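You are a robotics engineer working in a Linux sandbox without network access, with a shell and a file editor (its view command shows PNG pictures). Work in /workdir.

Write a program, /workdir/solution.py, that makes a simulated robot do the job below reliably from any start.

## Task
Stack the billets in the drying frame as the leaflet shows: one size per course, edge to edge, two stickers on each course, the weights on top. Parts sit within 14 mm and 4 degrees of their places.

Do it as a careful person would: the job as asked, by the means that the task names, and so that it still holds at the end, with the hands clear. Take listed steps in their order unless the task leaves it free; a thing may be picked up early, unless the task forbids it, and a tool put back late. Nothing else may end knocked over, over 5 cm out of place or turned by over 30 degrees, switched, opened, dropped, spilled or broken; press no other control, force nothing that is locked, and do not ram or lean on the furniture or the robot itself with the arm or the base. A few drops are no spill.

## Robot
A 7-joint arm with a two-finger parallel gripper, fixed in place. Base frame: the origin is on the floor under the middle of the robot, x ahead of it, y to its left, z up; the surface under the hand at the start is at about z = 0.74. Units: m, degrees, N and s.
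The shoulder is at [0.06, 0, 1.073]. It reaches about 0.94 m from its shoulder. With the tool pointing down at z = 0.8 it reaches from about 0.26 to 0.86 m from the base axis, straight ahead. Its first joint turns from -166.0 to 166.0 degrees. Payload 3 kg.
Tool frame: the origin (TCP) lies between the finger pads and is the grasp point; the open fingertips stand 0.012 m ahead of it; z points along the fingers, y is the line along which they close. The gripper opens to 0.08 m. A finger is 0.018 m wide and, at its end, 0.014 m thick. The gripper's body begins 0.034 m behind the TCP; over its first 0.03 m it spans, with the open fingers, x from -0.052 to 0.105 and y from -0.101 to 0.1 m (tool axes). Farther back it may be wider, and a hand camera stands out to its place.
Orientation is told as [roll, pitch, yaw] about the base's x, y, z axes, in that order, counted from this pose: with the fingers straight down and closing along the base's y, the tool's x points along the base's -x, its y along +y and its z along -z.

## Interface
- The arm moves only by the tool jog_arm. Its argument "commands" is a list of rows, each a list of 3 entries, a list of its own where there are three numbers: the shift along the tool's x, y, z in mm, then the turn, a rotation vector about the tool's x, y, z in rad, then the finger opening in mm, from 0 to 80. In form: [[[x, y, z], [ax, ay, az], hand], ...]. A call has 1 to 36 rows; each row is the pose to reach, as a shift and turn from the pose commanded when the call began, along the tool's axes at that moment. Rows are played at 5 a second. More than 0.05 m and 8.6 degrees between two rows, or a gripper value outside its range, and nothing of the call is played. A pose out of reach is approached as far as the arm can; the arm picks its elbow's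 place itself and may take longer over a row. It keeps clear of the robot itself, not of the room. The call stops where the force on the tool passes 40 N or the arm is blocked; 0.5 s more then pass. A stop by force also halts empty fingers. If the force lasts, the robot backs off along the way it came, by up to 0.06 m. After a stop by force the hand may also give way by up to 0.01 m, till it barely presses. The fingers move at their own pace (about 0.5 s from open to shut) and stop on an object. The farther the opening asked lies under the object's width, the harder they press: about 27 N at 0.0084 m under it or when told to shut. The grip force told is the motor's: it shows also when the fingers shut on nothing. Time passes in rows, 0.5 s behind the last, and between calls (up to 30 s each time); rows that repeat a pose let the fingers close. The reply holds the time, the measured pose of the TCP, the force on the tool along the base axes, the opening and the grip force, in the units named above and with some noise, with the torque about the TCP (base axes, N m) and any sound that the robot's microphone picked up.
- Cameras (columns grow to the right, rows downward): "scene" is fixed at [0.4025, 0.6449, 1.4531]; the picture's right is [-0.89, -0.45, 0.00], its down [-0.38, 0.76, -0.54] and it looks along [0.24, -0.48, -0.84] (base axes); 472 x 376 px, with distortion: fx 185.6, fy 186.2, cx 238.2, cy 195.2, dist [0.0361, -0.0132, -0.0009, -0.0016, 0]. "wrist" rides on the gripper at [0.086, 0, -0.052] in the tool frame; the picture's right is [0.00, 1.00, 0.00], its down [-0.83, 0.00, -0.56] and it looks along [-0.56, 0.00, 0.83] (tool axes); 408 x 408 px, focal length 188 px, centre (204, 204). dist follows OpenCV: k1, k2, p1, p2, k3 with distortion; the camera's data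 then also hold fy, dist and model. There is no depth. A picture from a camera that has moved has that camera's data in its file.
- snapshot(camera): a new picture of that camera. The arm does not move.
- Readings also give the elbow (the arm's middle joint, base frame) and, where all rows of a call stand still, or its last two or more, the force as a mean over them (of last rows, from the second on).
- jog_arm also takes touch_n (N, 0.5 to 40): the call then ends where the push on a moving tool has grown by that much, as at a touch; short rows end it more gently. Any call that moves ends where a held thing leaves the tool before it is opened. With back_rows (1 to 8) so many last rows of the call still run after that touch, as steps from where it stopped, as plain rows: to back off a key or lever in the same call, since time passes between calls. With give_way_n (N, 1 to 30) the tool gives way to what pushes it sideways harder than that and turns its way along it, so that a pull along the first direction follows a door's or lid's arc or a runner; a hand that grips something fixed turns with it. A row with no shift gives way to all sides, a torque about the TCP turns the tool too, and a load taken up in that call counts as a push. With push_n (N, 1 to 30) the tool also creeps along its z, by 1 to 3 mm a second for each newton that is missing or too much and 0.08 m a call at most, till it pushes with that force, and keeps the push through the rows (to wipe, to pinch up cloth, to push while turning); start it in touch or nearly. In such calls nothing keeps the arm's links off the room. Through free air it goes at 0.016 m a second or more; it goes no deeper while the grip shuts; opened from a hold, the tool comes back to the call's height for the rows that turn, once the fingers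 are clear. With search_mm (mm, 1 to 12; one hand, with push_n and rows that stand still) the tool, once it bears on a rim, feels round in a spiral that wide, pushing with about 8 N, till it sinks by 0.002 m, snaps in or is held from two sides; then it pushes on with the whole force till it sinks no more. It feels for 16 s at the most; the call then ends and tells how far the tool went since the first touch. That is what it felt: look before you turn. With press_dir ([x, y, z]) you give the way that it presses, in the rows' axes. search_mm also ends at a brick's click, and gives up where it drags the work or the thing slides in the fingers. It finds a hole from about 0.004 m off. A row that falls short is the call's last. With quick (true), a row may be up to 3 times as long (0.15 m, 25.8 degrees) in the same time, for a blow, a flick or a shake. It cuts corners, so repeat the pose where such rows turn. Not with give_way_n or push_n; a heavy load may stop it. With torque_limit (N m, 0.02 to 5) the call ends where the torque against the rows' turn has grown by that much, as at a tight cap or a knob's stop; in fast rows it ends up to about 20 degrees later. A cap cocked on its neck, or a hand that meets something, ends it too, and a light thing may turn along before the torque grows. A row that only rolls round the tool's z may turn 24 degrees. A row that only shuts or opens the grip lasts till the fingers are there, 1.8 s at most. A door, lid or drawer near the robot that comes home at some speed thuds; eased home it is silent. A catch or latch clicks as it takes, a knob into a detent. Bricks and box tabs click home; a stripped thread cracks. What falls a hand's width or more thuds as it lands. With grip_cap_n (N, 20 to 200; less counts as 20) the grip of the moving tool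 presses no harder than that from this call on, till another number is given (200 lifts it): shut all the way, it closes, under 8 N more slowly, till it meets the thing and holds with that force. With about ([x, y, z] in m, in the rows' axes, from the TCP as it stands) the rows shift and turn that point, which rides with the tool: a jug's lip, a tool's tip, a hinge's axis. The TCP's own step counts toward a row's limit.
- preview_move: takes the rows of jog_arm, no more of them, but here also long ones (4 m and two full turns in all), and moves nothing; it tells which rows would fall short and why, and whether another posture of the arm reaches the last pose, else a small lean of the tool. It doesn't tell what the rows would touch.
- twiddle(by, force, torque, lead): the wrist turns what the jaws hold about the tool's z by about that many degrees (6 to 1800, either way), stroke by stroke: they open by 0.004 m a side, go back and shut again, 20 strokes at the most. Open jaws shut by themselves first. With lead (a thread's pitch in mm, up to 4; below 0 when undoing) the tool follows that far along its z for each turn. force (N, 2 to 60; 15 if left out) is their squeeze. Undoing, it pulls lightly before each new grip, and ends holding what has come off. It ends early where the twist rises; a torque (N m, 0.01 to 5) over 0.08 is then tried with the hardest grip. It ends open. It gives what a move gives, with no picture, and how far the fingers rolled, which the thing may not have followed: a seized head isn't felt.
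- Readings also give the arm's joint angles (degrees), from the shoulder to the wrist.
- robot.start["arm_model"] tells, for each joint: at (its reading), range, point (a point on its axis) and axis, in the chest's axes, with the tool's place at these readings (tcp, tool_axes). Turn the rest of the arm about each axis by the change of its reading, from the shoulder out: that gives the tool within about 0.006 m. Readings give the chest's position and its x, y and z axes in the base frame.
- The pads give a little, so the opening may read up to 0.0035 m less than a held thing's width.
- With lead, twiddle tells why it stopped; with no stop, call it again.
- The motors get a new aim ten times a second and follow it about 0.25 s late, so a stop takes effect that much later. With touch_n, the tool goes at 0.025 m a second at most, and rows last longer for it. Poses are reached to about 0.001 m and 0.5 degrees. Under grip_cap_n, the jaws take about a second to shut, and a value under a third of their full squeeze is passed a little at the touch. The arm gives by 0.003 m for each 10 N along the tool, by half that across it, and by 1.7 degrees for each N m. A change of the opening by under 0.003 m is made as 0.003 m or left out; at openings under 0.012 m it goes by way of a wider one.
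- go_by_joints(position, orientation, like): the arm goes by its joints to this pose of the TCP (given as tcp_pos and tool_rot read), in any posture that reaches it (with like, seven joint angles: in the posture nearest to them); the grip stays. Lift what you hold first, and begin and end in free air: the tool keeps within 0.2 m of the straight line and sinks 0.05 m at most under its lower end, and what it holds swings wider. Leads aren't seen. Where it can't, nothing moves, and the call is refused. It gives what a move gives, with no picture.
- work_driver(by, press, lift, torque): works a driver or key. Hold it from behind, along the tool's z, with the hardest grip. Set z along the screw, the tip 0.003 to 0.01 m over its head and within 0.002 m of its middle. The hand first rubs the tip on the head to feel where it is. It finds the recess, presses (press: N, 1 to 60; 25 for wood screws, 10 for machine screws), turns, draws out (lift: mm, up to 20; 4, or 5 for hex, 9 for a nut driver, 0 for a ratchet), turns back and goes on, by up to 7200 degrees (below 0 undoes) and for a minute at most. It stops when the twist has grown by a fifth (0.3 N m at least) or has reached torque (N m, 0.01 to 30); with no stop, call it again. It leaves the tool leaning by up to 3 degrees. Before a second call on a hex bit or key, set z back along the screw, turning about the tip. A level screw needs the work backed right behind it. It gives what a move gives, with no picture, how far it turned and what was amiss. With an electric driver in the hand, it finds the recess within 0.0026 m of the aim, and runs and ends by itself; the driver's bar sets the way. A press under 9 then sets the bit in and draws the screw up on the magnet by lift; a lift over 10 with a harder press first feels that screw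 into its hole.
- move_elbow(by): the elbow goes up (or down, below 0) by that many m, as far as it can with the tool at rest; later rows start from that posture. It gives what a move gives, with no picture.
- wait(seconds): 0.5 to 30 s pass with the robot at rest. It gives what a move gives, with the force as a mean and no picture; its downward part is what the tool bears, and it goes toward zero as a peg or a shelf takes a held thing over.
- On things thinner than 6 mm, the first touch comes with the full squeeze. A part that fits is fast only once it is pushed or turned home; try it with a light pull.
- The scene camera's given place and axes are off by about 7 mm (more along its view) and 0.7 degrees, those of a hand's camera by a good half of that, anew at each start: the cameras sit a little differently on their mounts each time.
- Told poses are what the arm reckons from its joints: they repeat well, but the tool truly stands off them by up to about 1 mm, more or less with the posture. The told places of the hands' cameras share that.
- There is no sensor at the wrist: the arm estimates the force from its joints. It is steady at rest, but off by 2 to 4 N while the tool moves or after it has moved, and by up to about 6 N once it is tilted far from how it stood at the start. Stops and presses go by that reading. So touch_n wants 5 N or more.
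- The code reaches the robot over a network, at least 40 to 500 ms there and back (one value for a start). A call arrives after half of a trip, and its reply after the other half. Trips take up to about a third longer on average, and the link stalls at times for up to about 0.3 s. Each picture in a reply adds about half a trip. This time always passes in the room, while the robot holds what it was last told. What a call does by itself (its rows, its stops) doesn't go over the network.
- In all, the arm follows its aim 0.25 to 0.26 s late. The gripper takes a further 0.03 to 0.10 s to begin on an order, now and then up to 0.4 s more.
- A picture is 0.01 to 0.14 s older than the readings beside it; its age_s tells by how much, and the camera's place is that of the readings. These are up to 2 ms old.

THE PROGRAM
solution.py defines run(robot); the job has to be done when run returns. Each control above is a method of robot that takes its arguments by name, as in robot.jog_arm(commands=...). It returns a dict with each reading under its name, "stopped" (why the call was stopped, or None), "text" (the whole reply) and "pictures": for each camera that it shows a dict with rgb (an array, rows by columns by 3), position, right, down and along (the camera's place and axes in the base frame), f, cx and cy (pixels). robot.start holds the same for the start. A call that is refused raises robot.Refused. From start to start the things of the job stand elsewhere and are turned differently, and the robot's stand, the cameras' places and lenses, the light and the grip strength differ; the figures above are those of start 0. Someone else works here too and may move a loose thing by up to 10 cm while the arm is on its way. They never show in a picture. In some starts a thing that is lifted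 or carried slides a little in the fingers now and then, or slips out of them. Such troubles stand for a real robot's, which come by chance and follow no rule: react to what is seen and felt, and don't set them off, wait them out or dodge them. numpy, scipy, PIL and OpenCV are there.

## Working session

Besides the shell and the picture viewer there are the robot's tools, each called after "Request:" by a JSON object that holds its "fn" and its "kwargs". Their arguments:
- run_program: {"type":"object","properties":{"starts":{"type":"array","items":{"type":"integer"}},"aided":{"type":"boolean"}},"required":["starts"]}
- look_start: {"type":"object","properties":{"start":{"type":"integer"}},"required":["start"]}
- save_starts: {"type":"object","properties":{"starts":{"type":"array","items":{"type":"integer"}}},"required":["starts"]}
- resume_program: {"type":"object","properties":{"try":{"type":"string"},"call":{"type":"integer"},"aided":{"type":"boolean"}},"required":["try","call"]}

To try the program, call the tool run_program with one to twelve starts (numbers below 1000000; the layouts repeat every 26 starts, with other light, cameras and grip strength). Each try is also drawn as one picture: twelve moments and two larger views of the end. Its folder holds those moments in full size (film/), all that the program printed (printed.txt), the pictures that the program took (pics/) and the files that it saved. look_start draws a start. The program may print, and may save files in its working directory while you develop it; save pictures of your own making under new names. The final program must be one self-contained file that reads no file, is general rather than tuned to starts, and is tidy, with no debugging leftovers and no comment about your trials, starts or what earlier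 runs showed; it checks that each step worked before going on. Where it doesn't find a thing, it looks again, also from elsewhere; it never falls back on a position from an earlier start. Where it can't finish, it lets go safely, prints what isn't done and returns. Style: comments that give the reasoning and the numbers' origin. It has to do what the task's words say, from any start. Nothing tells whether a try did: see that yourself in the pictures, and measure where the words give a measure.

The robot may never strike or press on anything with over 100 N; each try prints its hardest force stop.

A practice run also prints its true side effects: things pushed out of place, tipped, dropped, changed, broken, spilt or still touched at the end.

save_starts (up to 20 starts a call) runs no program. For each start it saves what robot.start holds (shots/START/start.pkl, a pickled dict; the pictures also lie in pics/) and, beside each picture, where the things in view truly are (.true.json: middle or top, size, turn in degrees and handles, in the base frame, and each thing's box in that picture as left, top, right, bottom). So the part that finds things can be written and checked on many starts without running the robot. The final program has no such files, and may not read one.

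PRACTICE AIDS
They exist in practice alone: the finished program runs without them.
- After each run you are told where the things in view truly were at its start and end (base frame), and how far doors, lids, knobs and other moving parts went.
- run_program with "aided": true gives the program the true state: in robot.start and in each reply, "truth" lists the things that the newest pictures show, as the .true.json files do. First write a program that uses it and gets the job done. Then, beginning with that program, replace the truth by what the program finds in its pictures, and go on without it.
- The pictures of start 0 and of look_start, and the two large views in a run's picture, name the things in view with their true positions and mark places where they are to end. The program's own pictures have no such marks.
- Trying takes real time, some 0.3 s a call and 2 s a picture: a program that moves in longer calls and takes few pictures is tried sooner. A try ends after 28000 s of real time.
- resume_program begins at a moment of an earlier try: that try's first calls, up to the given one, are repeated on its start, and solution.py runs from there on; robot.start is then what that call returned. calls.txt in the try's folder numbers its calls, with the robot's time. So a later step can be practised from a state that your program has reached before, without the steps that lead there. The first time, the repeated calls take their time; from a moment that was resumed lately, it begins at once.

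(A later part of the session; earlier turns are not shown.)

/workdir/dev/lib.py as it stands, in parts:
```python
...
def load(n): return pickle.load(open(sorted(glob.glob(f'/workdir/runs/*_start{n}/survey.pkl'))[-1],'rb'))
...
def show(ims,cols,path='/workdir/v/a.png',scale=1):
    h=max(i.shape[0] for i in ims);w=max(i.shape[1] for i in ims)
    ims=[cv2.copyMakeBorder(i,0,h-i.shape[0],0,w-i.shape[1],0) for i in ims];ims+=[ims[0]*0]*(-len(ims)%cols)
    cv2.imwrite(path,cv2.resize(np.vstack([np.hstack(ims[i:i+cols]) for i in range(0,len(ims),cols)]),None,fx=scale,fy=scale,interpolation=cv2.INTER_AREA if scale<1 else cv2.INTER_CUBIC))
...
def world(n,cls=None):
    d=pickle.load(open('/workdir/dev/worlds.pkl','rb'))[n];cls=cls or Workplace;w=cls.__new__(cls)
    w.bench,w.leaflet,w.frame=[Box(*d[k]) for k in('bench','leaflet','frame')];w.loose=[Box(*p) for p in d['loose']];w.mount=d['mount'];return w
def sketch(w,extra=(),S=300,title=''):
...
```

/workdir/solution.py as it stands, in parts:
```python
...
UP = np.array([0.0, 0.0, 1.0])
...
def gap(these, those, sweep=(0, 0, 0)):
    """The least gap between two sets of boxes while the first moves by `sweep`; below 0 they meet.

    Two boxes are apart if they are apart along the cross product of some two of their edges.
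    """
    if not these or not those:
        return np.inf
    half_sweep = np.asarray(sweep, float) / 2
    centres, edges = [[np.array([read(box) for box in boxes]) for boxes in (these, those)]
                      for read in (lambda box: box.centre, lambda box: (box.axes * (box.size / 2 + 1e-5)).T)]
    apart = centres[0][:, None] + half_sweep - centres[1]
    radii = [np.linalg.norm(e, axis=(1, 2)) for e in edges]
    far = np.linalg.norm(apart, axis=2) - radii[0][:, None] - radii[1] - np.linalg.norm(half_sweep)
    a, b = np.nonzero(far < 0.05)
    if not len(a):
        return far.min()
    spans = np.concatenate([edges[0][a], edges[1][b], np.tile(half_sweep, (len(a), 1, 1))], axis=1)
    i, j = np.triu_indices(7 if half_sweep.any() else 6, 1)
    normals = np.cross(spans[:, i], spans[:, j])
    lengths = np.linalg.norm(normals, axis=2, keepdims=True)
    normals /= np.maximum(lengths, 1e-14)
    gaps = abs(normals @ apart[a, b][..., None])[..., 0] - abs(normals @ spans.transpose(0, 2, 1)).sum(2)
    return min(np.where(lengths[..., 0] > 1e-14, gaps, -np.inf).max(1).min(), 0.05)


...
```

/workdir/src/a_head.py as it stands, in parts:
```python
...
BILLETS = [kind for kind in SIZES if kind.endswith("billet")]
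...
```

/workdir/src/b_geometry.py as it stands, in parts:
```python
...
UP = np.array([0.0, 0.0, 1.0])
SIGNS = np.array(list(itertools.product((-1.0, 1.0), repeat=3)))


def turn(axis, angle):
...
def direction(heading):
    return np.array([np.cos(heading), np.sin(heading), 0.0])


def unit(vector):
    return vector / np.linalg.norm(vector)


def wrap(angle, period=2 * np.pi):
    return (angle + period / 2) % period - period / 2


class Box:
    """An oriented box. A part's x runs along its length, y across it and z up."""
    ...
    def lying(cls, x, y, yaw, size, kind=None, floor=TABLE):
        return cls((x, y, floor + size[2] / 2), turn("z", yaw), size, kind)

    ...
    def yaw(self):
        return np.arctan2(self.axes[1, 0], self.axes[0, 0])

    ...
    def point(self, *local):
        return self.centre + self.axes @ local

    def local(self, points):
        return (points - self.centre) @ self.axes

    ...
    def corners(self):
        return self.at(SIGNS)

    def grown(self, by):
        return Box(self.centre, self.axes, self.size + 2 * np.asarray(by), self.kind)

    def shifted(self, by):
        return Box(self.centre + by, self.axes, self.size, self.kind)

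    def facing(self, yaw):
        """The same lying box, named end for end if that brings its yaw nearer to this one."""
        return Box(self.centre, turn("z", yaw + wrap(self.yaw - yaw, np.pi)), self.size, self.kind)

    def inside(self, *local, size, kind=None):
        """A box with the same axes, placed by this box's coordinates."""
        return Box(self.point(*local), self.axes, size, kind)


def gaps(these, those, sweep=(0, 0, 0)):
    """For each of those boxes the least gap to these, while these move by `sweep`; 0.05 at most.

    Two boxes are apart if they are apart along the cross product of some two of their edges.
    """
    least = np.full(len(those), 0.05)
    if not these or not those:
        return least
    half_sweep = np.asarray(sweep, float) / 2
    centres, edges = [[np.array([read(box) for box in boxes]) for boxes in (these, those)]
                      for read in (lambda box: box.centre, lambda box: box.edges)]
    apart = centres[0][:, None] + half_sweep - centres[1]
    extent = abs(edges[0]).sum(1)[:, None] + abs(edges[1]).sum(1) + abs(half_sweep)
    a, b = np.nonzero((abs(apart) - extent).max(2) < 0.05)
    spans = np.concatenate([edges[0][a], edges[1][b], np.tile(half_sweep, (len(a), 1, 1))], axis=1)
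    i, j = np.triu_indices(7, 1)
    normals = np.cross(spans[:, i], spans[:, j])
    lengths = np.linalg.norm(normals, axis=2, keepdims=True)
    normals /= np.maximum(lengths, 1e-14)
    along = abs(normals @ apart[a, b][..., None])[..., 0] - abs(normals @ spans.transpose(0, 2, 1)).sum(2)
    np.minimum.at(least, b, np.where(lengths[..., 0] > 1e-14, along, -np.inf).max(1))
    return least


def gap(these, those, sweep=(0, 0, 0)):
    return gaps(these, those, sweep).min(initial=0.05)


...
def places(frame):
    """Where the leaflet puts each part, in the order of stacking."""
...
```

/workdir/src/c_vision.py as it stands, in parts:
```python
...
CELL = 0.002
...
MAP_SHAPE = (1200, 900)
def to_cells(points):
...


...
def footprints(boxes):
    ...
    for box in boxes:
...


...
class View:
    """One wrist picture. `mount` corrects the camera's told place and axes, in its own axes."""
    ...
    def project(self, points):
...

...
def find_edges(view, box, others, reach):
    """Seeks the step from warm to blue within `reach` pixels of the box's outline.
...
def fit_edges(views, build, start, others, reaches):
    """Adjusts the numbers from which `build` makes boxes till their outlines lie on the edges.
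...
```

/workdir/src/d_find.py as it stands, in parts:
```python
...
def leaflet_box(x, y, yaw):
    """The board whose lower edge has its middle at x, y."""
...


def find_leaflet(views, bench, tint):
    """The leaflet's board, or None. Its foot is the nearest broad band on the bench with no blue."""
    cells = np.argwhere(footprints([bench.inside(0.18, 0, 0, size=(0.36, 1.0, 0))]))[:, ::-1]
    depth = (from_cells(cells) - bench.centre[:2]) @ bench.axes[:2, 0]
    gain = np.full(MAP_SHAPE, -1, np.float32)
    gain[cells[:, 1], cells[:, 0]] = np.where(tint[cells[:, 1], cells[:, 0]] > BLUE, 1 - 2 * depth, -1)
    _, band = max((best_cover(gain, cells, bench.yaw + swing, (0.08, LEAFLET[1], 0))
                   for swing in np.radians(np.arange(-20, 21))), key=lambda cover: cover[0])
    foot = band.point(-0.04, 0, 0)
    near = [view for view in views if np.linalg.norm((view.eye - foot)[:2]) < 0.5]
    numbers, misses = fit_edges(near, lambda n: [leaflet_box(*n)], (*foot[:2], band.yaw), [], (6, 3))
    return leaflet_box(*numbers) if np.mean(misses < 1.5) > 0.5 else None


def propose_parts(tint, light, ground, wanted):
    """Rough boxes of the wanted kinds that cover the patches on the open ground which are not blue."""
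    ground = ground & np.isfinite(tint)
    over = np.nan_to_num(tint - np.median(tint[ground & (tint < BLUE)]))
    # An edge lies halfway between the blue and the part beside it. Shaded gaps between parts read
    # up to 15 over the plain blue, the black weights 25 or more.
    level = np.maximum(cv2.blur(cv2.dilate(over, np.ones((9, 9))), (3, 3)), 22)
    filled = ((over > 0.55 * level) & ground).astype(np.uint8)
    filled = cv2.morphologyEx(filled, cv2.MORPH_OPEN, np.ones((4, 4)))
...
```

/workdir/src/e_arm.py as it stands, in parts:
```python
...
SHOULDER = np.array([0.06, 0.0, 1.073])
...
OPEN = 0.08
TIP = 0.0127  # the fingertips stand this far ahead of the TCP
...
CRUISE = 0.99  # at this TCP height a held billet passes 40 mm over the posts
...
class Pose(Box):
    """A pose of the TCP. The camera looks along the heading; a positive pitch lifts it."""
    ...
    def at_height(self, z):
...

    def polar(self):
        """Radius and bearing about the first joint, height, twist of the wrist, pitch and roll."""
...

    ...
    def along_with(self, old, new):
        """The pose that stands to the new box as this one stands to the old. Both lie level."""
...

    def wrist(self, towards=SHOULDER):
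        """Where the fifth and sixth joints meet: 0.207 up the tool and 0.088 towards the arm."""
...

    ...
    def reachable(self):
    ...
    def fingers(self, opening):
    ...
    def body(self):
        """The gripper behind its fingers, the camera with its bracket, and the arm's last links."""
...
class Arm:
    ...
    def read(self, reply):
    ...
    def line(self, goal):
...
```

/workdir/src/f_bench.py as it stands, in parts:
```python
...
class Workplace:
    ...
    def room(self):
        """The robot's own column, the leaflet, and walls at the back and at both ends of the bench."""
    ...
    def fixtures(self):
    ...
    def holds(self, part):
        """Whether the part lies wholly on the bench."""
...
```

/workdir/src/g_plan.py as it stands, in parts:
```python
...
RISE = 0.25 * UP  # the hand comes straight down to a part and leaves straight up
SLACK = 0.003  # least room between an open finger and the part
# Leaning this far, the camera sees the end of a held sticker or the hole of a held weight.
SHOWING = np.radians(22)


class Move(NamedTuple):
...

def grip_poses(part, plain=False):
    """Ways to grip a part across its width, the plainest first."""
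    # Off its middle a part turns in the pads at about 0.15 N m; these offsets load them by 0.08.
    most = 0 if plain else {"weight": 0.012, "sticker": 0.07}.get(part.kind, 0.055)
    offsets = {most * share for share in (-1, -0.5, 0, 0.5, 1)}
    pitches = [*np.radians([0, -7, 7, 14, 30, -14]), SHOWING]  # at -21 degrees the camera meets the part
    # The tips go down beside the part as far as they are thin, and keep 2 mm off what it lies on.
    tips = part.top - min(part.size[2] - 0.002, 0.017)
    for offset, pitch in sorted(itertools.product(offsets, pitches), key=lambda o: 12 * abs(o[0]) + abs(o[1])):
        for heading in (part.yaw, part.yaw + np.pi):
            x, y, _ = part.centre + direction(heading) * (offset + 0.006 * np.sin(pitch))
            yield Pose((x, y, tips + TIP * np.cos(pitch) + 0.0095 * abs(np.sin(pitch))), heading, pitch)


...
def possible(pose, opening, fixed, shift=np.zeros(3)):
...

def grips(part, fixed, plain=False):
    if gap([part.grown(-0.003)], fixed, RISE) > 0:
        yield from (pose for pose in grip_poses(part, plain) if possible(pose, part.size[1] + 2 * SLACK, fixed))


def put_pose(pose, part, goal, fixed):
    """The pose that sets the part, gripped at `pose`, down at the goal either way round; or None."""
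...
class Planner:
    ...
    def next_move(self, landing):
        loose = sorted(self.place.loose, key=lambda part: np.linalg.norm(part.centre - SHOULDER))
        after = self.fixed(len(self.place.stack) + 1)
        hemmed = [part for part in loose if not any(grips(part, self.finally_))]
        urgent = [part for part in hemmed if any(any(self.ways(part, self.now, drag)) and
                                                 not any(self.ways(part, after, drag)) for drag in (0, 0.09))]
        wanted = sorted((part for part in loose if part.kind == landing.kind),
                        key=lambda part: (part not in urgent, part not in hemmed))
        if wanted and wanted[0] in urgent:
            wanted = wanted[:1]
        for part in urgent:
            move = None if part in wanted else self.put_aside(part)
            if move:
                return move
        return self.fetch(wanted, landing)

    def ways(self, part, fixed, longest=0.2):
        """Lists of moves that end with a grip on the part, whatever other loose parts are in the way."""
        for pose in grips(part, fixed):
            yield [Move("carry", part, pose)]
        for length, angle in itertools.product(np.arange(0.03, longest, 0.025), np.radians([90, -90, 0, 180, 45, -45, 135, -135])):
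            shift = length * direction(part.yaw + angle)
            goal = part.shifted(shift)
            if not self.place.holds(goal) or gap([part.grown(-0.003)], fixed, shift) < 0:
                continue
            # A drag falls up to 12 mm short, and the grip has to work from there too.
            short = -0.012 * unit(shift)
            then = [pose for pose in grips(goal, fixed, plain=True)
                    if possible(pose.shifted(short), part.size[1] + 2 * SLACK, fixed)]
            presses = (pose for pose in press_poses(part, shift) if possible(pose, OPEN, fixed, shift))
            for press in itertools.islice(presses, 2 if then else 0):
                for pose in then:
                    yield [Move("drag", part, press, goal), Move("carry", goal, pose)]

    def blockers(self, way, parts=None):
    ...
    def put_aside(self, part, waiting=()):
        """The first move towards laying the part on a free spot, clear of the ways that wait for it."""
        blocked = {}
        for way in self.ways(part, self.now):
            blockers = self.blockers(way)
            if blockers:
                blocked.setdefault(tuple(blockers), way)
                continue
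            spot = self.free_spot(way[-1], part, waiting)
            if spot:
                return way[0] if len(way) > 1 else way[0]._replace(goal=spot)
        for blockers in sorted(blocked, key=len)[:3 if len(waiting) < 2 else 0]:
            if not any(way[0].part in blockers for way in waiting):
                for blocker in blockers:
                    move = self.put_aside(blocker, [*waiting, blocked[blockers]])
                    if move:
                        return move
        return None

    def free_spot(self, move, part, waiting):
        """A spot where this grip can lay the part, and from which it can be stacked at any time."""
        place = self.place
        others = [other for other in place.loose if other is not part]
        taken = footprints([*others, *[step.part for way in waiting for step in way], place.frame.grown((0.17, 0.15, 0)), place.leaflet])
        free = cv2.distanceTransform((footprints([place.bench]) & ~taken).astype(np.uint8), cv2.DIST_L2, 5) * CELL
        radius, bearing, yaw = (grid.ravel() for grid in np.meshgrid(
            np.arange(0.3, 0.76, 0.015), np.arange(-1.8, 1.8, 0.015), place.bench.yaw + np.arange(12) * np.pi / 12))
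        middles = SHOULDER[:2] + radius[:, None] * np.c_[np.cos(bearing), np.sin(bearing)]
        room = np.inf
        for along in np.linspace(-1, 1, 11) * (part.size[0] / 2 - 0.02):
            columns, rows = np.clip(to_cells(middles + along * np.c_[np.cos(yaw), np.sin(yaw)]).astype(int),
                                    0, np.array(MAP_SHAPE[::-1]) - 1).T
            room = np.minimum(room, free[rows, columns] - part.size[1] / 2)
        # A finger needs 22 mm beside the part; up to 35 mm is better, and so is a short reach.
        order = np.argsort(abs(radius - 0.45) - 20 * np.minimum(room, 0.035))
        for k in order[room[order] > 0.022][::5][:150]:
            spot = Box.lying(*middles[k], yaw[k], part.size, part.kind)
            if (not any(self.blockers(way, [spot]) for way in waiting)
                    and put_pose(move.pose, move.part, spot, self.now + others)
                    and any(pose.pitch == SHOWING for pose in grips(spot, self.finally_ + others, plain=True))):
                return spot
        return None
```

```bash
cd /workdir && python - <<'E'
p='/workdir/src/b_geometry.py';s=open(p).read()
s=s.replace('''def wrap(''','''def cross(a, b):
    """As numpy's, at a fifth of its cost on small arrays."""
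    return a[..., [1, 2, 0]] * b[..., [2, 0, 1]] - a[..., [2, 0, 1]] * b[..., [1, 2, 0]]


def wrap(''')
s=s.replace('''    spans = np.concatenate''','''    if not len(a):
        return least
    spans = np.concatenate''')
s=s.replace('''    i, j = np.triu_indices(7, 1)
    normals = np.cross(spans[:, i], spans[:, j])''','''    normals = cross(spans[:, PAIRS[0]], spans[:, PAIRS[1]])''')
s=s.replace('''repeat=3)))
''','''repeat=3)))
PAIRS = np.triu_indices(7, 1)
''',1)
open(p,'w').write(s)
p='/workdir/src/e_arm.py';s=open(p).read()
s=s.replace('np.cross','cross')
open(p,'w').write(s)

p='/workdir/src/g_plan.py';s=open(p).read()
s=s.replace('''        urgent = [part for part in hemmed if any(any(self.ways(part, self.now, drag)) and
                                                 not any(self.ways(part, after, drag)) for drag in (0, 0.09))]
''','''        # Wood drags easily, so it can wait while a short drag frees it; a weight is best lifted out.
        urgent = [part for part in hemmed if any(
            not any(self.ways(part, after, drag)) and any(self.ways(part, self.now, drag))
            for drag in ((0, 0.09) if part.kind == "weight" else (0.09,)))]
''')
s=s.replace('''        blocked = {}
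        for way in self.ways(part, self.now):''','''        blocked, spots = {}, self.free_spots(part, waiting)
        others = [other for other in self.place.loose if other is not part]
        for way in self.ways(part, self.now) if spots else ():''')
s=s.replace('''            spot = self.free_spot(way[-1], part, waiting)
            if spot:
                return way[0] if len(way) > 1 else way[0]._replace(goal=spot)
''','''            for spot in spots:
                if put_pose(way[-1].pose, way[-1].part, spot, self.now + others):
                    return way[0] if len(way) > 1 else way[0]._replace(goal=spot)
''')
s=s.replace('''    def free_spot(self, move, part, waiting):
        """A spot where this grip can lay the part, and from which it can be stacked at any time."""''','''    def free_spots(self, part, waiting):
        """The best few spots from which the part could be stacked at any time."""''')
old=s[s.index("        for k in order[room[order]"):]
new='''        spots = (Box.lying(*middles[k], yaw[k], part.size, part.kind) for k in order[room[order] > 0.022][:600:4])
        return list(itertools.islice((
            spot for spot in spots if not any(self.blockers(way, [spot]) for way in waiting)
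            and any(grips(spot, self.finally_ + others, pitches=[SHOWING], offsets=[0]))), 12))
'''
s=s.replace(old,new)
old=s[s.index("def grip_poses"):s.index("    # The tips go down")]
new='''def grip_poses(part, pitches, offsets):
    """Ways to grip a part across its width, the plainest first; offsets are shares of the most."""
    # Off its middle a part turns in the pads at about 0.15 N m; these offsets load them by 0.08.
    offsets = np.multiply(offsets, {"weight": 0.012, "sticker": 0.07}.get(part.kind, 0.055))
'''
s=s.replace(old,new)
s=s.replace('''def grips(part, fixed, plain=False):
    if gap([part.grown(-0.003)], fixed, RISE) > 0:
        yield from (pose for pose in grip_poses(part, plain) if possible(pose, part.size[1] + 2 * SLACK, fixed))''','''def grips(part, fixed, pitches=PITCHES, offsets=(0, -0.5, 0.5, -1, 1)):
    if gap([part.grown(-0.003)], fixed, RISE) > 0:
        for pose in grip_poses(part, pitches, offsets):
            if possible(pose, part.size[1] + 2 * SLACK, fixed):
                yield pose''')
s=s.replace("grips(goal, fixed, plain=True)","grips(goal, fixed, [*PITCHES[:2], SHOWING], [0])")
s=s.replace('''SHOWING = np.radians(22)
''','''SHOWING = np.radians(22)
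PITCHES = [*np.radians([0, 7, 14, 30, -7, -14]), SHOWING]  # at -21 degrees the camera meets the part
''')
open(p,'w').write(s)
E
OMP_NUM_THREADS=1 OPENBLAS_NUM_THREADS=1 timeout 570 python dev/sim.py "[0]"
```

```text
0/0 ok Q cG dG 55/10 Q cG QQ cW cN dQ 29/0 QssNNN cG dN 29/0 NssWWWs ds 80/10 sGG (17s max 5)
1/0 ok Q cG Q cs dG 80/10 cG QQQssNNN cG dN 54/0 NssWW dW 29/29 Ws ds 30/0 sGG (20s max 3)
2/0 ok Q cG QQQ cN dQ 80/20 QssNNN dN 30/0 N ds 30/0 s dG 30/0 cG ds 80/29 sWW dW 180/0 W ds 80/-10 s cs sGG (33s max 3)
3/0 ok QQ cN QQ cG QssNNNNss dW 80/40 WWW ds 79/10 s ds 79/20 sG dG 55/0 G (20s max 2)
4/0 ok QQQQQssNNN dN 105/29 N ds 30/0 ssWW dW 80/40 W ds 130/20 s ds 105/20 sG dG 79/0 G (25s max 2)
5/0 ok QQ cG QQ cs dG 55/0 QssNNN cG dN 55/0 Nss cG WW cG dW 55/40 Ws cs sGG (41s max 7)
6/0 FAIL Q cG dG 30/0 cG QQQ dQ 130/29 QssNNN (31s max 4)
7/0 ok QQ cN QQQssNNNNs ds 105/29 sW dW 80/40 WW ds 155/20 s cs s dG 30/10 G dG 55/0 G (22s max 1)
8/0 ok Q cG Q dG 54/0 cG QQQssNNN cG dN 54/0 NssWW cG dW 30/29 Ws ds 30/-10 sGG (19s max 4)
9/0 ok Q cG dG 80/10 Q cG QQQssNNN cG dN 54/0 NssWW dW 29/20 Ws ds 104/20 sGG (22s max 4)
10/0 ok QQ cG dG 54/10 cG QQQssNNNNs ds 54/0 sWW cW W ds 55/0 s ds 130/10 sGG (11s max 2)
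11/0 FAIL Q cQ cs dW 80/10 QQQ cG dG 79/10 cG QssNNNNssWW dW 29/29 W ds 155/20 s (21s max 2)
12/0 FAIL QQQQ cG dQ 30/0 QssNNN (18s max 3)
13/0 FAIL QQQQ dQ 129/20 QssNNN dN 105/29 N ds 29/-10 s ds 105/20 sWW (28s max 3)
14/0 FAIL Q cG QQQQssNNN cG dN 54/0 N ds 54/-10 s ds 80/10 sWWW ds 155/20 s (16s max 2)
15/0 FAIL QQ cs QQ cs dG 80/10 cG cs dG 80/10 cG QssNNNNssWW (28s max 4)
16/0 FAIL QQQ dN 80/0 QQssNNNNs ds 30/10 sWW (15s max 2)
17/0 FAIL QQ cG QQ dQ 29/0 QssNNN cG dN 55/0 NssWW dW 30/20 W ds 80/29 s (30s max 3)
18/0 FAIL QQ cN Q cs cN QQssNNNNssWW (10s max 2)
```

```bash
cd /workdir && pkill -f dev/sim.py; python - <<'E'
exec(open('dev/lib.py').read())
import os
ims=[]
for n in (6,11,12,13,14,15,16,17,18):
    w=pickle.load(open(f'/tmp/fail{n}_0.pkl','rb'));ims.append(sketch(w,[(b,(0,0,255)) for b in w.stack],S=300,title=str(n)))
show(ims,3)
E
```

```text
(no output)
```

View /workdir/v/a.png

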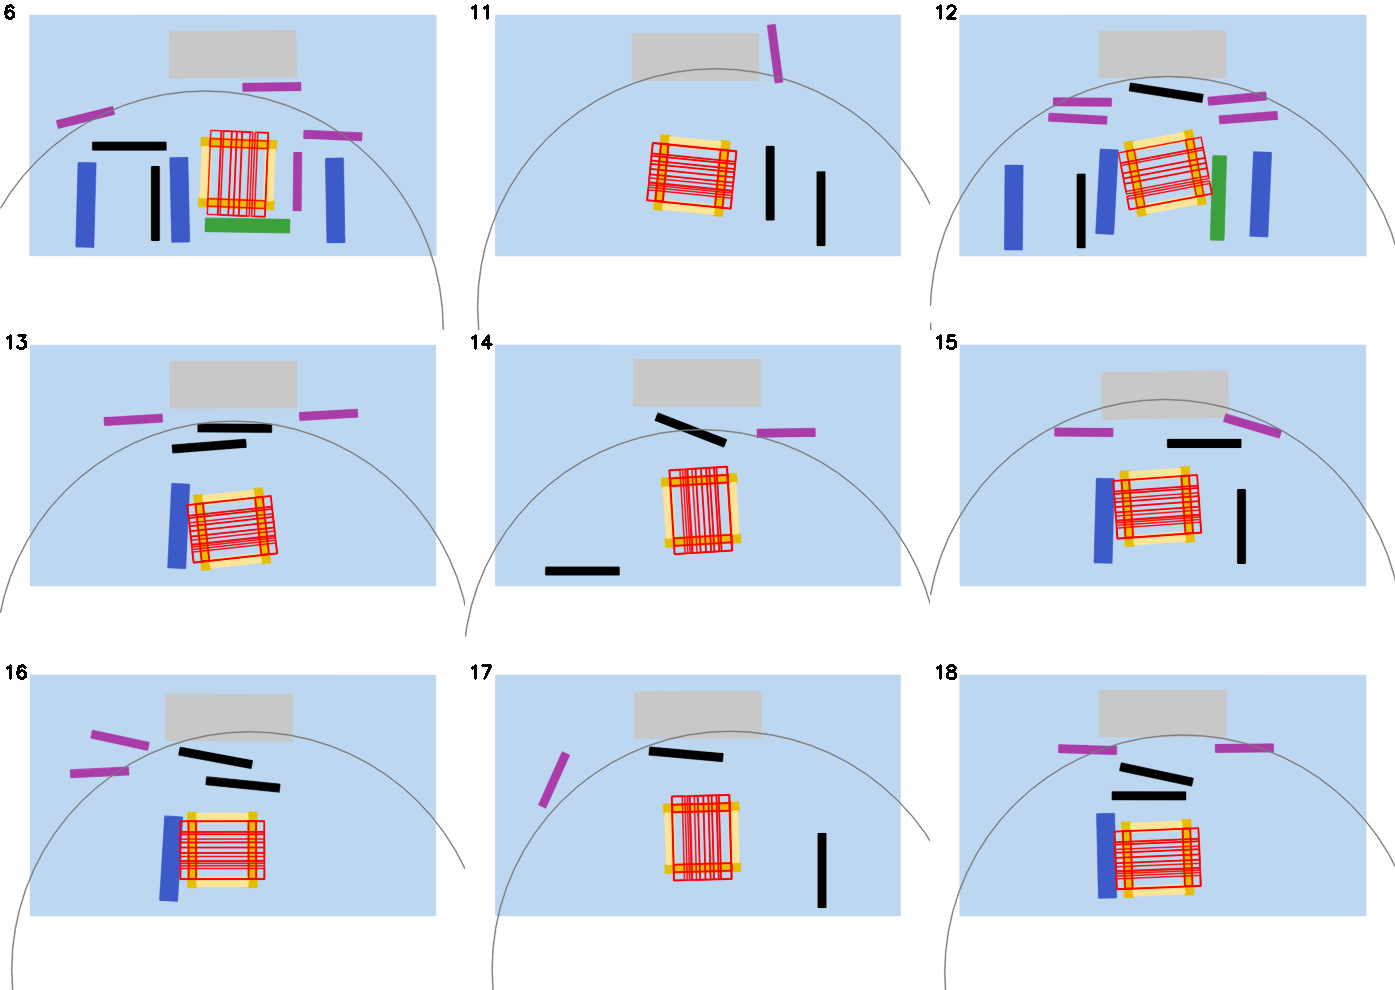

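```bash
cd /workdir && cat > src/g_plan.py <<'E'


# --------------------------------------------------------------------------------- planning

RISE = 0.25 * UP  # the hand comes straight down to a part and leaves straight up
STILL = np.zeros(3)
SLACK = 0.003  # least room between an open finger and the part
# Leaning this far, the camera sees the end of a held sticker or the hole of a held weight.
SHOWING = np.radians(22)
PITCHES = [0, SHOWING, *np.radians([7, 14, 30, -7, -14])]  # at -21 degrees the camera meets the part


class Move(NamedTuple):
    """The hand, so far open, meets the part at `pose` and drags, carries or stacks it to `goal`."""
    action: str
    part: Box
    pose: Pose
    opening: float
    goal: Box = None

    @property
    def shift(self):
        """The hand's way along the bench."""
        return self.goal.centre - self.part.centre if self.action == "drag" else STILL

    def room(self, boxes):
        """For each box, the room beyond the safe margin as the hand comes down, shifts and goes up."""
        legs = [(self.pose, RISE)]
        if self.shift.any():
            legs += [(self.pose, self.shift), (self.pose.shifted(self.shift), RISE)]
        return np.min([np.minimum(gaps(pose.fingers(self.opening), boxes, way) - 0.0015,
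                                  gaps(pose.body(), boxes, way) - 0.005) for pose, way in legs], axis=0)

    def possible(self, fixed):
        ends = (self.pose, self.pose.at_height(CRUISE), self.pose.shifted(self.shift))
        return all(pose.reachable() for pose in ends) and self.room(fixed).min() > 0

    def for_part(self, part):
        """The same move for a part that lies elsewhere."""
        return self._replace(part=part, pose=self.pose.along_with(self.part, part))

    def put(self, goal, fixed):
        """This grip as it sets the part down at the goal, either way round; or None."""
        puts = [self.for_part(goal.facing(goal.yaw + half)) for half in (0, np.pi)]
        puts.sort(key=lambda put: abs(put.pose.polar()[3] - np.pi / 4))
        return next((put for put in puts if put.possible(fixed)), None)


def grips(part, fixed, pitches=PITCHES, offsets=(0, -0.5, 0.5, -1, 1)):
    """Ways to grip a part across its width and lift it, the plainest first."""
    if gap([part.grown(-0.003)], fixed, RISE) < 0:
        return
    # Off its middle a part turns in the pads at about 0.15 N m; the full offsets load them by 0.08.
    offsets = np.multiply(offsets, {"weight": 0.012, "sticker": 0.07}.get(part.kind, 0.055))
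    # The tips go down beside the part as far as they are thin, and keep 2 mm off what it lies on.
    tips = part.top - min(part.size[2] - 0.002, 0.017)
    for offset, pitch in sorted(itertools.product(offsets, pitches), key=lambda o: 12 * abs(o[0]) + abs(o[1])):
        for heading in (part.yaw, part.yaw + np.pi):
            x, y, _ = part.centre + direction(heading) * (offset + 0.006 * np.sin(pitch))
            pose = Pose((x, y, tips + TIP * np.cos(pitch) + 0.0095 * abs(np.sin(pitch))), heading, pitch)
            move = Move("carry", part, pose, part.size[1] + 2 * SLACK)
            if move.possible(fixed):
                yield move


def drags(part, shift, fixed):
    """Ways to shift a part with the fingertips pressed on its top: the pads grip better than the bench.

    Two open tips along the part keep it from turning. Lengthwise, shut tips near an end do as well.
    """
    across = unit(shift) @ part.axes[:, 1]
    touches = [(OPEN, offset, swing) for offset in (0, -0.03, 0.03) for swing in (90, -90)]
    if abs(across) < 0.1:
        end = np.sign(shift @ part.axes[:, 0]) * (part.size[0] / 2 - 0.025)
        touches += itertools.product([0], (end, -end), range(0, 360, 45))
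    for pitch, (opening, offset, swing) in itertools.product(np.radians([0, 12, -12, 25, 38]), touches):
        hand = Pose((0, 0, 0), part.yaw + np.radians(swing), pitch)
        # The tips' lowest edge presses behind the part's middle line, so that the part does not roll.
        spot = part.point(offset, -0.003 * across, part.size[2] / 2)
        move = Move("drag", part, hand.shifted(spot - hand.point(-0.009 * np.sign(pitch), 0, TIP)), opening,
                    part.shifted(shift))
        if move.possible(fixed):
            yield move


def first(count, items):
    return list(itertools.islice(items, count))


class Planner:
    """Chooses the next move. Parts are moved aside or early only where the job calls for it."""

    def __init__(self, place):
        self.place = place
        self.places = places(place.frame)
        self.now = self.fixed(len(place.stack))
        self.at_end = self.fixed(len(self.places))

    def fixed(self, count):
        """All that stays where it is, with so many parts stacked. A course shifts as it is laid."""
        return self.place.fixtures() + [box.grown((0.004, 0.012, 0)) for box in self.places[:count]]

    def next_move(self, landing):
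        """Rescues what the next part of the stack would hem in, else fetches that part."""
        loose = sorted(self.place.loose, key=lambda part: np.linalg.norm(part.centre - SHOULDER))
        after = self.fixed(len(self.place.stack) + 1)
        hemmed = [part for part in loose if not any(grips(part, self.at_end))]
        urgent = [part for part in hemmed if self.hardship(part, after) > self.hardship(part, self.now)]
        wanted = sorted((part for part in loose if part.kind == landing.kind),
                        key=lambda part: (part not in urgent, part not in hemmed))
        for part in urgent:
            move = self.fetch([part], landing) if part in wanted[:1] else self.put_aside(part)
            if move:
                return move
        return self.fetch(wanted, landing)

    def hardship(self, part, fixed):
        """0 if the part is easy to get, more for a longer drag first. Only wood drags easily."""
        for level, longest in enumerate((0 if part.kind == "weight" else 0.06, 0.11, 0.2)):
            if any(self.ways(part, fixed, longest)):
                return level
        return 3

    def ways(self, part, fixed, longest=0.2):
        """Lists of moves that end with a grip on the part, whatever other loose parts are in the way."""
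        for grip in grips(part, fixed):
            yield [grip]
        for length in np.arange(0.03, longest, 0.025):
            for angle in np.radians([90, -90, 0, 180, 45, -45, 135, -135]):
                shift = length * direction(part.yaw + angle)
                goal = part.shifted(shift)
                if self.place.holds(goal) and gap([part.grown(-0.003)], fixed, shift) > 0:
                    # A drag falls up to 12 mm short, and the grip has to work from there too.
                    then = [grip for grip in grips(goal, fixed, PITCHES[:3], [0])
                            if grip.for_part(goal.shifted(-0.012 * unit(shift))).possible(fixed)]
                    yield from map(list, itertools.product(first(2 if then else 0, drags(part, shift, fixed)), then))

    def blockers(self, way, parts=None):
        """The loose parts, or those given, that are in this way."""
        others = [part for part in parts or self.place.loose if part is not way[0].part]
        room = way[-1].room(others)
        for drag in way[:-1]:
            room = np.min([room - 0.004, drag.room(others), gaps([drag.part.grown(-0.003)], others, drag.shift),
                           gaps([drag.goal], others) - 0.003], axis=0)
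        return [part for part, left in zip(others, room) if left < 0]

    def stacks(self, grip, landing):
        """Whether this grip also serves to set the part down on the stack."""
        shows = grip.pose.pitch == SHOWING and abs(grip.part.local(grip.pose.centre)[0]) < 0.004
        return (shows or grip.part.kind in BILLETS) and grip.put(landing, self.place.fixtures())

    def fetch(self, parts, landing):
        """The first move towards stacking one of the parts: at once, after a drag, or with a new grip."""
        for longest, part in itertools.product((0, 0.11), parts):
            for way in self.ways(part, self.now, longest):
                if self.stacks(way[-1], landing) and not self.blockers(way):
                    return way[0] if len(way) > 1 else way[0]._replace(action="stack", goal=landing)
        return next(filter(None, map(self.put_aside, parts)), None)

    def put_aside(self, part, waiting=()):
        """The first move towards bringing the part to a good spot, clear of the ways that wait for it."""
        blocked, spots = {}, self.free_spots(part, waiting)
        others = [other for other in self.place.loose if other is not part]
        for way in self.ways(part, self.now):
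            blockers = self.blockers(way)
            if blockers:
                blocked.setdefault(tuple(blockers), way)
            elif len(way) > 1 and (spots or self.is_good(way[0].goal, others, waiting)):
                return way[0]
            elif len(way) == 1:
                for spot in spots:
                    if way[0].put(spot, self.now + others):
                        return way[0]._replace(goal=spot)
        for blockers in sorted(blocked, key=len)[:3 if len(waiting) < 2 else 0]:
            if not any(way[0].part in blockers for way in waiting):
                for blocker in blockers:
                    move = self.put_aside(blocker, [*waiting, blocked[blockers]])
                    if move:
                        return move
        return None

    def is_good(self, spot, others, waiting):
        """Whether a part could be stacked from this spot at any time, and would block no waiting way."""
        return (not any(self.blockers(way, [spot]) for way in waiting) and
                any(grips(spot, self.at_end + others, [0] if spot.kind in BILLETS else [SHOWING], [0])))

    def free_spots(self, part, waiting):
        """The best few good spots for the part."""
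        place = self.place
        others = [other for other in place.loose if other is not part]
        taken = footprints([*others, *[move.part for way in waiting for move in way], *self.at_end[4:]])
        free = cv2.distanceTransform((footprints([place.bench]) & ~taken).astype(np.uint8), cv2.DIST_L2, 5) * CELL
        radius, bearing, yaw = (grid.ravel() for grid in np.meshgrid(
            np.arange(0.3, 0.78, 0.02), np.arange(-1.8, 1.8, 0.012), place.bench.yaw + np.arange(12) * np.pi / 12))
        middles = SHOULDER[:2] + radius[:, None] * np.c_[np.cos(bearing), np.sin(bearing)]
        # The room round 11 points of the part's middle line.
        lines = np.linspace(-1, 1, 11)[:, None, None] * (part.size[0] - part.size[1]) / 2 * np.c_[np.cos(yaw), np.sin(yaw)]
        columns, rows = np.clip(to_cells(middles + lines).astype(int), 0, np.array(MAP_SHAPE[::-1]) - 1).T
        room = free[rows, columns] - part.size[1] / 2
        # A finger needs 21 mm beside the middle. Up to 35 mm all round is better, and so is a spot
        # within easy reach and away from the frame.
        from_frame = np.linalg.norm(middles - place.frame.centre[:2], axis=1)
        order = np.argsort(abs(radius - 0.45) - 20 * np.minimum(room.min(1), 0.035) - 4 * np.minimum(from_frame, 0.3))
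        order = order[(room[order, 5] > 0.021) & (room[order].min(1) > 0.008)]
        spots = (Box.lying(*middles[k], yaw[k], part.size, part.kind) for k in order[::len(order) // 200 + 1])
        return first(12, (spot for spot in spots if self.is_good(spot, others, waiting)))
E
sed -i 's/if m.action==.carry. else/if m.action=="carry" else/' dev/sim.py
(OMP_NUM_THREADS=1 OPENBLAS_NUM_THREADS=1 timeout 1500 python dev/sim.py "[0]" > /tmp/sim.txt 2>&1 &) ; sleep 560; cat /tmp/sim.txt
```

```text
0/0 ok Q cG dG 55/12 Q cG QQ cW cG dW 30/0 QssNNN dN 29/0 NssWWWs ds 80/12 sGG (35s max 10)
1/0 ok Q cG Q cs dG 80/12 cG QQQssNNN cG dN 54/0 NssWW dW 30/25 Ws ds 30/0 sGG (32s max 5)
2/0 ok Q cG QQQ cN dQ 80/25 QssNNN dN 30/0 N ds 30/0 s ds 29/0 s dG 30/0 cG ds 80/25 WW dW 180/0 Ws ds 30/12 sGG (67s max 6)
3/0 ok Q dW 54/0 Q cN cW QQ cG QssNNNNssWWW ds 79/12 s ds 79/25 sG dG 55/0 G (33s max 5)
4/0 ok QQ cN cW QQQssNNNN ds 30/0 ssWWW cs s ds 105/25 sG dG 79/0 G (28s max 3)
5/0 ok QQ cG QQ cs dG 55/0 QssNNN cG dN 55/0 Nss cG WW dW 55/38 Ws ds 55/12 sGG (48s max 5)
6/0 FAIL Q cG dG 30/0 cG Q cN QQ dQ 130/12 QssNNNN ds 29/0 s ds 29/0 sWW cG dW 54/0 W ds 30/12 s (75s max 7)
7/0 ok QQ cN cW QQQssNNNNs ds 105/38 sWWW ds 30/-12 s cs s dG 30/0 G dG 55/0 G (25s max 3)
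8/0 ok Q cG Q dG 54/0 cG QQQssNNN dN 55/0 NssWW cG dW 30/25 Ws ds 30/-12 sGG (25s max 3)
9/0 ok Q cG dG 80/12 Q cG QQQssNNN cG dN 54/0 NssWW dW 29/25 Ws ds 104/12 sGG (32s max 4)
10/0 ok QQ cG dG 54/12 cG QQQssNNNNs ds 54/0 sWW cW W ds 55/0 s cs sGG (12s max 2)
11/0 ok  cQ cW QQQQ cG dG 79/12 cG QssNNNNssWWW ds 104/12 ds 80/0 s cs sGG (25s max 3)
12/0 ok  cs cN Q cs cQ cW QQQ cG dQ 30/0 QssNNNNssWWW ds 30/0 s ds 30/0 sG dG 80/0 G (52s max 7)
13/0 FAIL QQ cN dW 30/12 Q cW Q cQ QssNNNN ds 29/-12 s ds 105/12 sWWW ds 105/25 ds 30/0 s (66s max 4)
14/0 ok Q cG QQQQssNNN cG dN 54/0 N ds 54/-12 s ds 80/-12 sWWW ds 80/12 s ds 80/38 ds 55/0 sG cG G (26s max 3)
15/0 FAIL Q cQ cW QQQ cs dG 80/12 cG cs dG 80/12 cG QssNNNNssWWWs (38s max 5)
16/0 ok Q dW 30/12 Q dN 29/0 cW QQ cN QssNNN cs ds 104/38 NssWWW ds 30/12 s ds 55/0 sG dG 80/0 G (40s max 4)
17/0 FAIL QQ cG QQ dQ 29/0 QssNNN dN 55/0 NssWW cG dW 30/25 W ds 80/25 s (80s max 8)
18/0 ok QQ cN dW 30/12 Q cW QQssNNNNssWWW ds 80/12 s ds 30/0 sG dG 30/0 G (12s max 2)
```

```bash
cd /workdir && sleep 150; tail -8 /tmp/sim.txt; python - <<'E'
exec(open('dev/lib.py').read())
import os
ims=[]
for l in open('/tmp/sim.txt'):
  if 'FAIL' in l:
    n=l.split('/')[0]
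    w=pickle.load(open(f'/tmp/fail{n}_0.pkl','rb'));ims.append(sketch(w,[(b,(0,0,255)) for b in w.stack],S=300,title=str(n)))
    P=Planner(w)
    for p in w.loose:
        if p.kind=='sticker':
            pol=Pose(p.centre,0).polar();W=first(30,P.ways(p,P.now))
            print(n,'r %.3f rel %.0f'%(pol[0],np.degrees(wrap(p.yaw-pol[1],np.pi))),len(W),[len(P.blockers(x)) for x in W][:8],[len(x) for x in W][:8],'spots',len(P.free_spots(p,())), 'ways w/o stack',len(first(30,P.ways(p,P.fixed(0)))))
show(ims,3)
E
```

```text
11/0 ok  cQ cW QQQQ cG dG 79/12 cG QssNNNNssWWW ds 104/12 ds 80/0 s cs sGG (25s max 3)
12/0 ok  cs cN Q cs cQ cW QQQ cG dQ 30/0 QssNNNNssWWW ds 30/0 s ds 30/0 sG dG 80/0 G (52s max 7)
13/0 FAIL QQ cN dW 30/12 Q cW Q cQ QssNNNN ds 29/-12 s ds 105/12 sWWW ds 105/25 ds 30/0 s (66s max 4)
14/0 ok Q cG QQQQssNNN cG dN 54/0 N ds 54/-12 s ds 80/-12 sWWW ds 80/12 s ds 80/38 ds 55/0 sG cG G (26s max 3)
15/0 FAIL Q cQ cW QQQ cs dG 80/12 cG cs dG 80/12 cG QssNNNNssWWWs (38s max 5)
16/0 ok Q dW 30/12 Q dN 29/0 cW QQ cN QssNNN cs ds 104/38 NssWWW ds 30/12 s ds 55/0 sG dG 80/0 G (40s max 4)
17/0 FAIL QQ cG QQ dQ 29/0 QssNNN dN 55/0 NssWW cG dW 30/25 W ds 80/25 s (80s max 8)
18/0 ok QQ cN dW 30/12 Q cW QQssNNNNssWWW ds 80/12 s ds 30/0 sG dG 30/0 G (12s max 2)
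6 r 0.836 rel -74 0 [] [] spots 12 ways w/o stack 0
13 r 0.873 rel -65 0 [] [] spots 12 ways w/o stack 0
15 r 0.763 rel -84 0 [] [] spots 12 ways w/o stack 0
17 r 0.861 rel -67 0 [] [] spots 12 ways w/o stack 0
```

View /workdir/v/a.png

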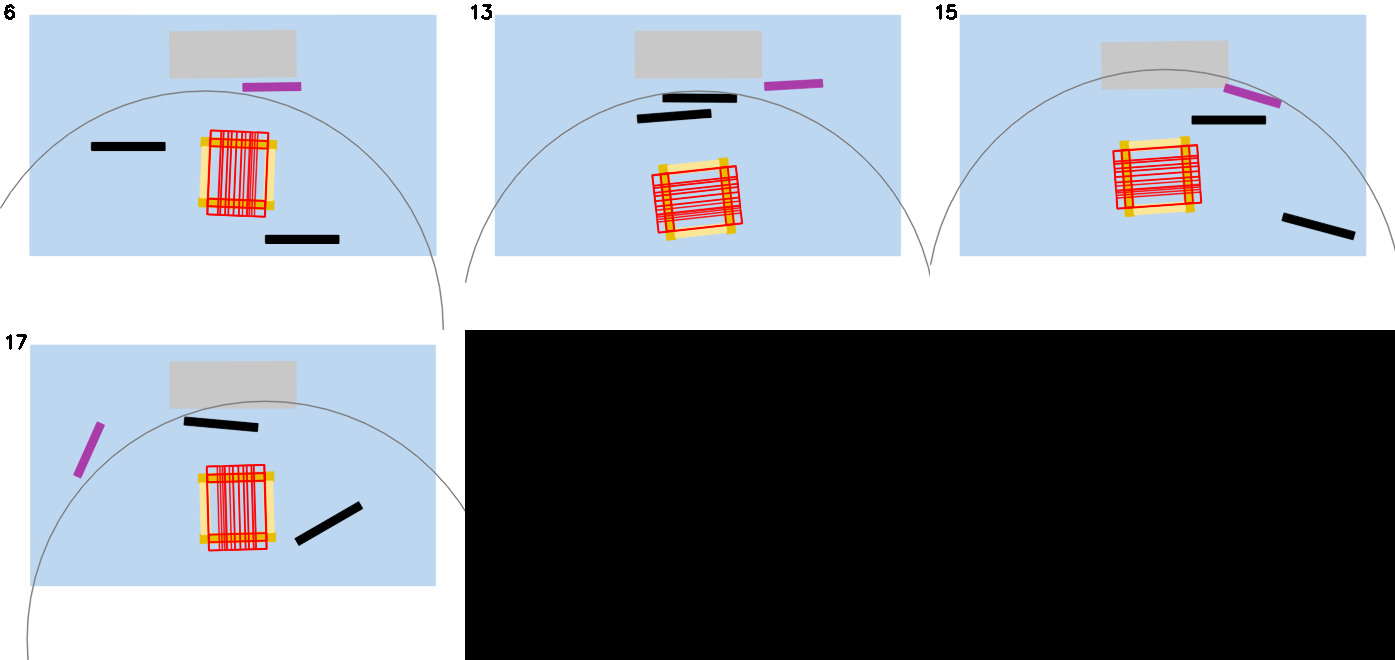

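```bash
cd /workdir && cat /tmp/sim.txt | tail -8; python - <<'E'
exec(open('dev/lib.py').read())
w=world(15);d=load(15);print(type(d), list(d.keys()) if isinstance(d,dict) else len(d))
s=[p for p in w.loose if p.kind=='sticker'];p=min(s,key=lambda p:gap([p],[w.leaflet]));print(gap([p],[w.leaflet]))
import json
ims=[]
for f in sorted(glob.glob('runs/011_start15/pics/*wrist.json')):
    j=json.load(open(f));im=cv2.imread(f[:-4]+'png')
    pic=dict(rgb=im[...,::-1],f=j['f'],cx=j['cx'],cy=j['cy'],position=j['position'],right=j['right'],down=j['down'],along=j['along'])
    v=View(pic,.08,w.mount);im=cv2.resize(im,None,fx=3,fy=3,interpolation=cv2.INTER_CUBIC)
    for b in (w.leaflet,p):
        cv2.polylines(im,[cv2.convexHull((v.project(b.corners())*3+1).astype('i4'))],True,(0,0,255),1)
    c=(v.project(p.point(.09,0,0) if gap([p.inside(.09,0,0,size=(.01,.01,.01))],[w.leaflet])<.02 else p.point(-.09,0,0))*3).astype(int)
    if 200<c[0]<1000 and 200<c[1]<900: ims.append((np.linalg.norm(v.eye-p.centre),im[c[1]-200:c[1]+200,c[0]-200:c[0]+200]))
show([i for _,i in sorted(ims,key=lambda a:a[0])[:3]],3)
E
```

```text
11/0 ok  cQ cW QQQQ cG dG 79/12 cG QssNNNNssWWW ds 104/12 ds 80/0 s cs sGG (25s max 3)
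12/0 ok  cs cN Q cs cQ cW QQQ cG dQ 30/0 QssNNNNssWWW ds 30/0 s ds 30/0 sG dG 80/0 G (52s max 7)
13/0 FAIL QQ cN dW 30/12 Q cW Q cQ QssNNNN ds 29/-12 s ds 105/12 sWWW ds 105/25 ds 30/0 s (66s max 4)
14/0 ok Q cG QQQQssNNN cG dN 54/0 N ds 54/-12 s ds 80/-12 sWWW ds 80/12 s ds 80/38 ds 55/0 sG cG G (26s max 3)
15/0 FAIL Q cQ cW QQQ cs dG 80/12 cG cs dG 80/12 cG QssNNNNssWWWs (38s max 5)
16/0 ok Q dW 30/12 Q dN 29/0 cW QQ cN QssNNN cs ds 104/38 NssWWW ds 30/12 s ds 55/0 sG dG 80/0 G (40s max 4)
17/0 FAIL QQ cG QQ dQ 29/0 QssNNN dN 55/0 NssWW cG dW 30/25 W ds 80/25 s (80s max 8)
18/0 ok QQ cN dW 30/12 Q cW QQssNNNNssWWW ds 80/12 s ds 30/0 sG dG 30/0 G (12s max 2)
<class 'list'> 24
-0.009057288292381047
```

View /workdir/v/a.png

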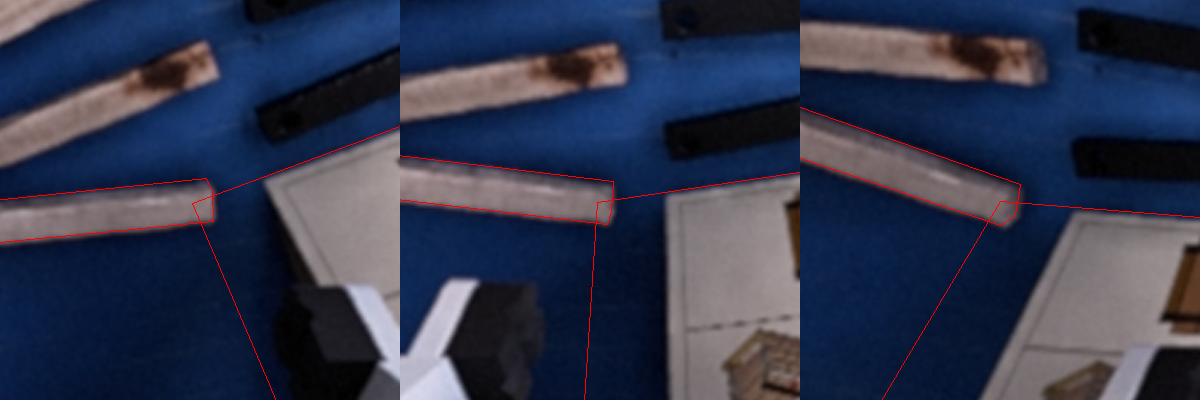

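```bash
cd /workdir && pkill -f dev/sim.py; cat dev/mkworlds.py; python - <<'E'
p='/workdir/src/d_find.py';s=open(p).read()
old=s[s.index("    numbers, misses = fit_edges(near, lambda n: [leaflet_box"):s.index("def propose_parts")]
new='''    numbers, _ = fit_edges(near, lambda n: [leaflet_box(*n)], (*foot[:2], band.yaw), [], (6, 3))
    # A part beside the foot can draw the band sideways, so the side edges are sought along it.
    board = leaflet_box(*numbers)
    aside = max((step * board.axes[:, 1] for step in np.arange(-0.1, 0.1, 0.005)),
                key=lambda by: sum(find_edges(view, board.shifted(by), [], 3)[3].sum() for view in near))
    numbers, misses = fit_edges(near, lambda n: [leaflet_box(*n)], numbers + (*aside[:2], 0), [], (5, 3))
    return leaflet_box(*numbers) if np.mean(misses < 1.5) > 0.5 else None


'''
s=s.replace(old,new)
open(p,'w').write(s)
E
```

```text
exec(open('/workdir/dev/lib.py').read())
W={}
d=lambda b:b and (b.centre,b.axes,b.size,b.kind)
for n in range(26):
    g=sorted(glob.glob(f'runs/01[013]_start{n}/world.pkl'))[::-1]
    if g: W[n]=pickle.load(open(g[0],'rb'))
    if g and n!=10: continue
    o=load(n);x=pickle.load(open(f'dev/cal{n}.pkl','rb')) if not g else np.r_[W[n]['frame'][0][:2],Box(*W[n]['frame']).yaw,W[n]['mount']];V=[View(y['pic'],.08,x[3:9]) for y in o]
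    w=Workplace.__new__(Workplace);w.frame=flat(*x[:3]);T=carve(V,'tint');w.bench=find_bench(T);w.leaflet=find_leaflet(V,w.bench,T)
    fixed = [post.grown(0.003) for post in frame_posts(w.frame)] + frame_pieces(w.frame) + [w.leaflet]
    wanted = sum((Counter({kind: count}) for kind, count in LAYERS), Counter())
    w.loose=find_parts(V,w.ground(),fixed,wanted);print(n,len(w.loose),wanted-Counter(p.kind for p in w.loose))
    W[n]=dict(bench=d(w.bench),leaflet=d(w.leaflet),frame=d(w.frame),mount=x[3:9],loose=[d(p) for p in w.loose])
pickle.dump(W,open('dev/worlds.pkl','wb'))
```

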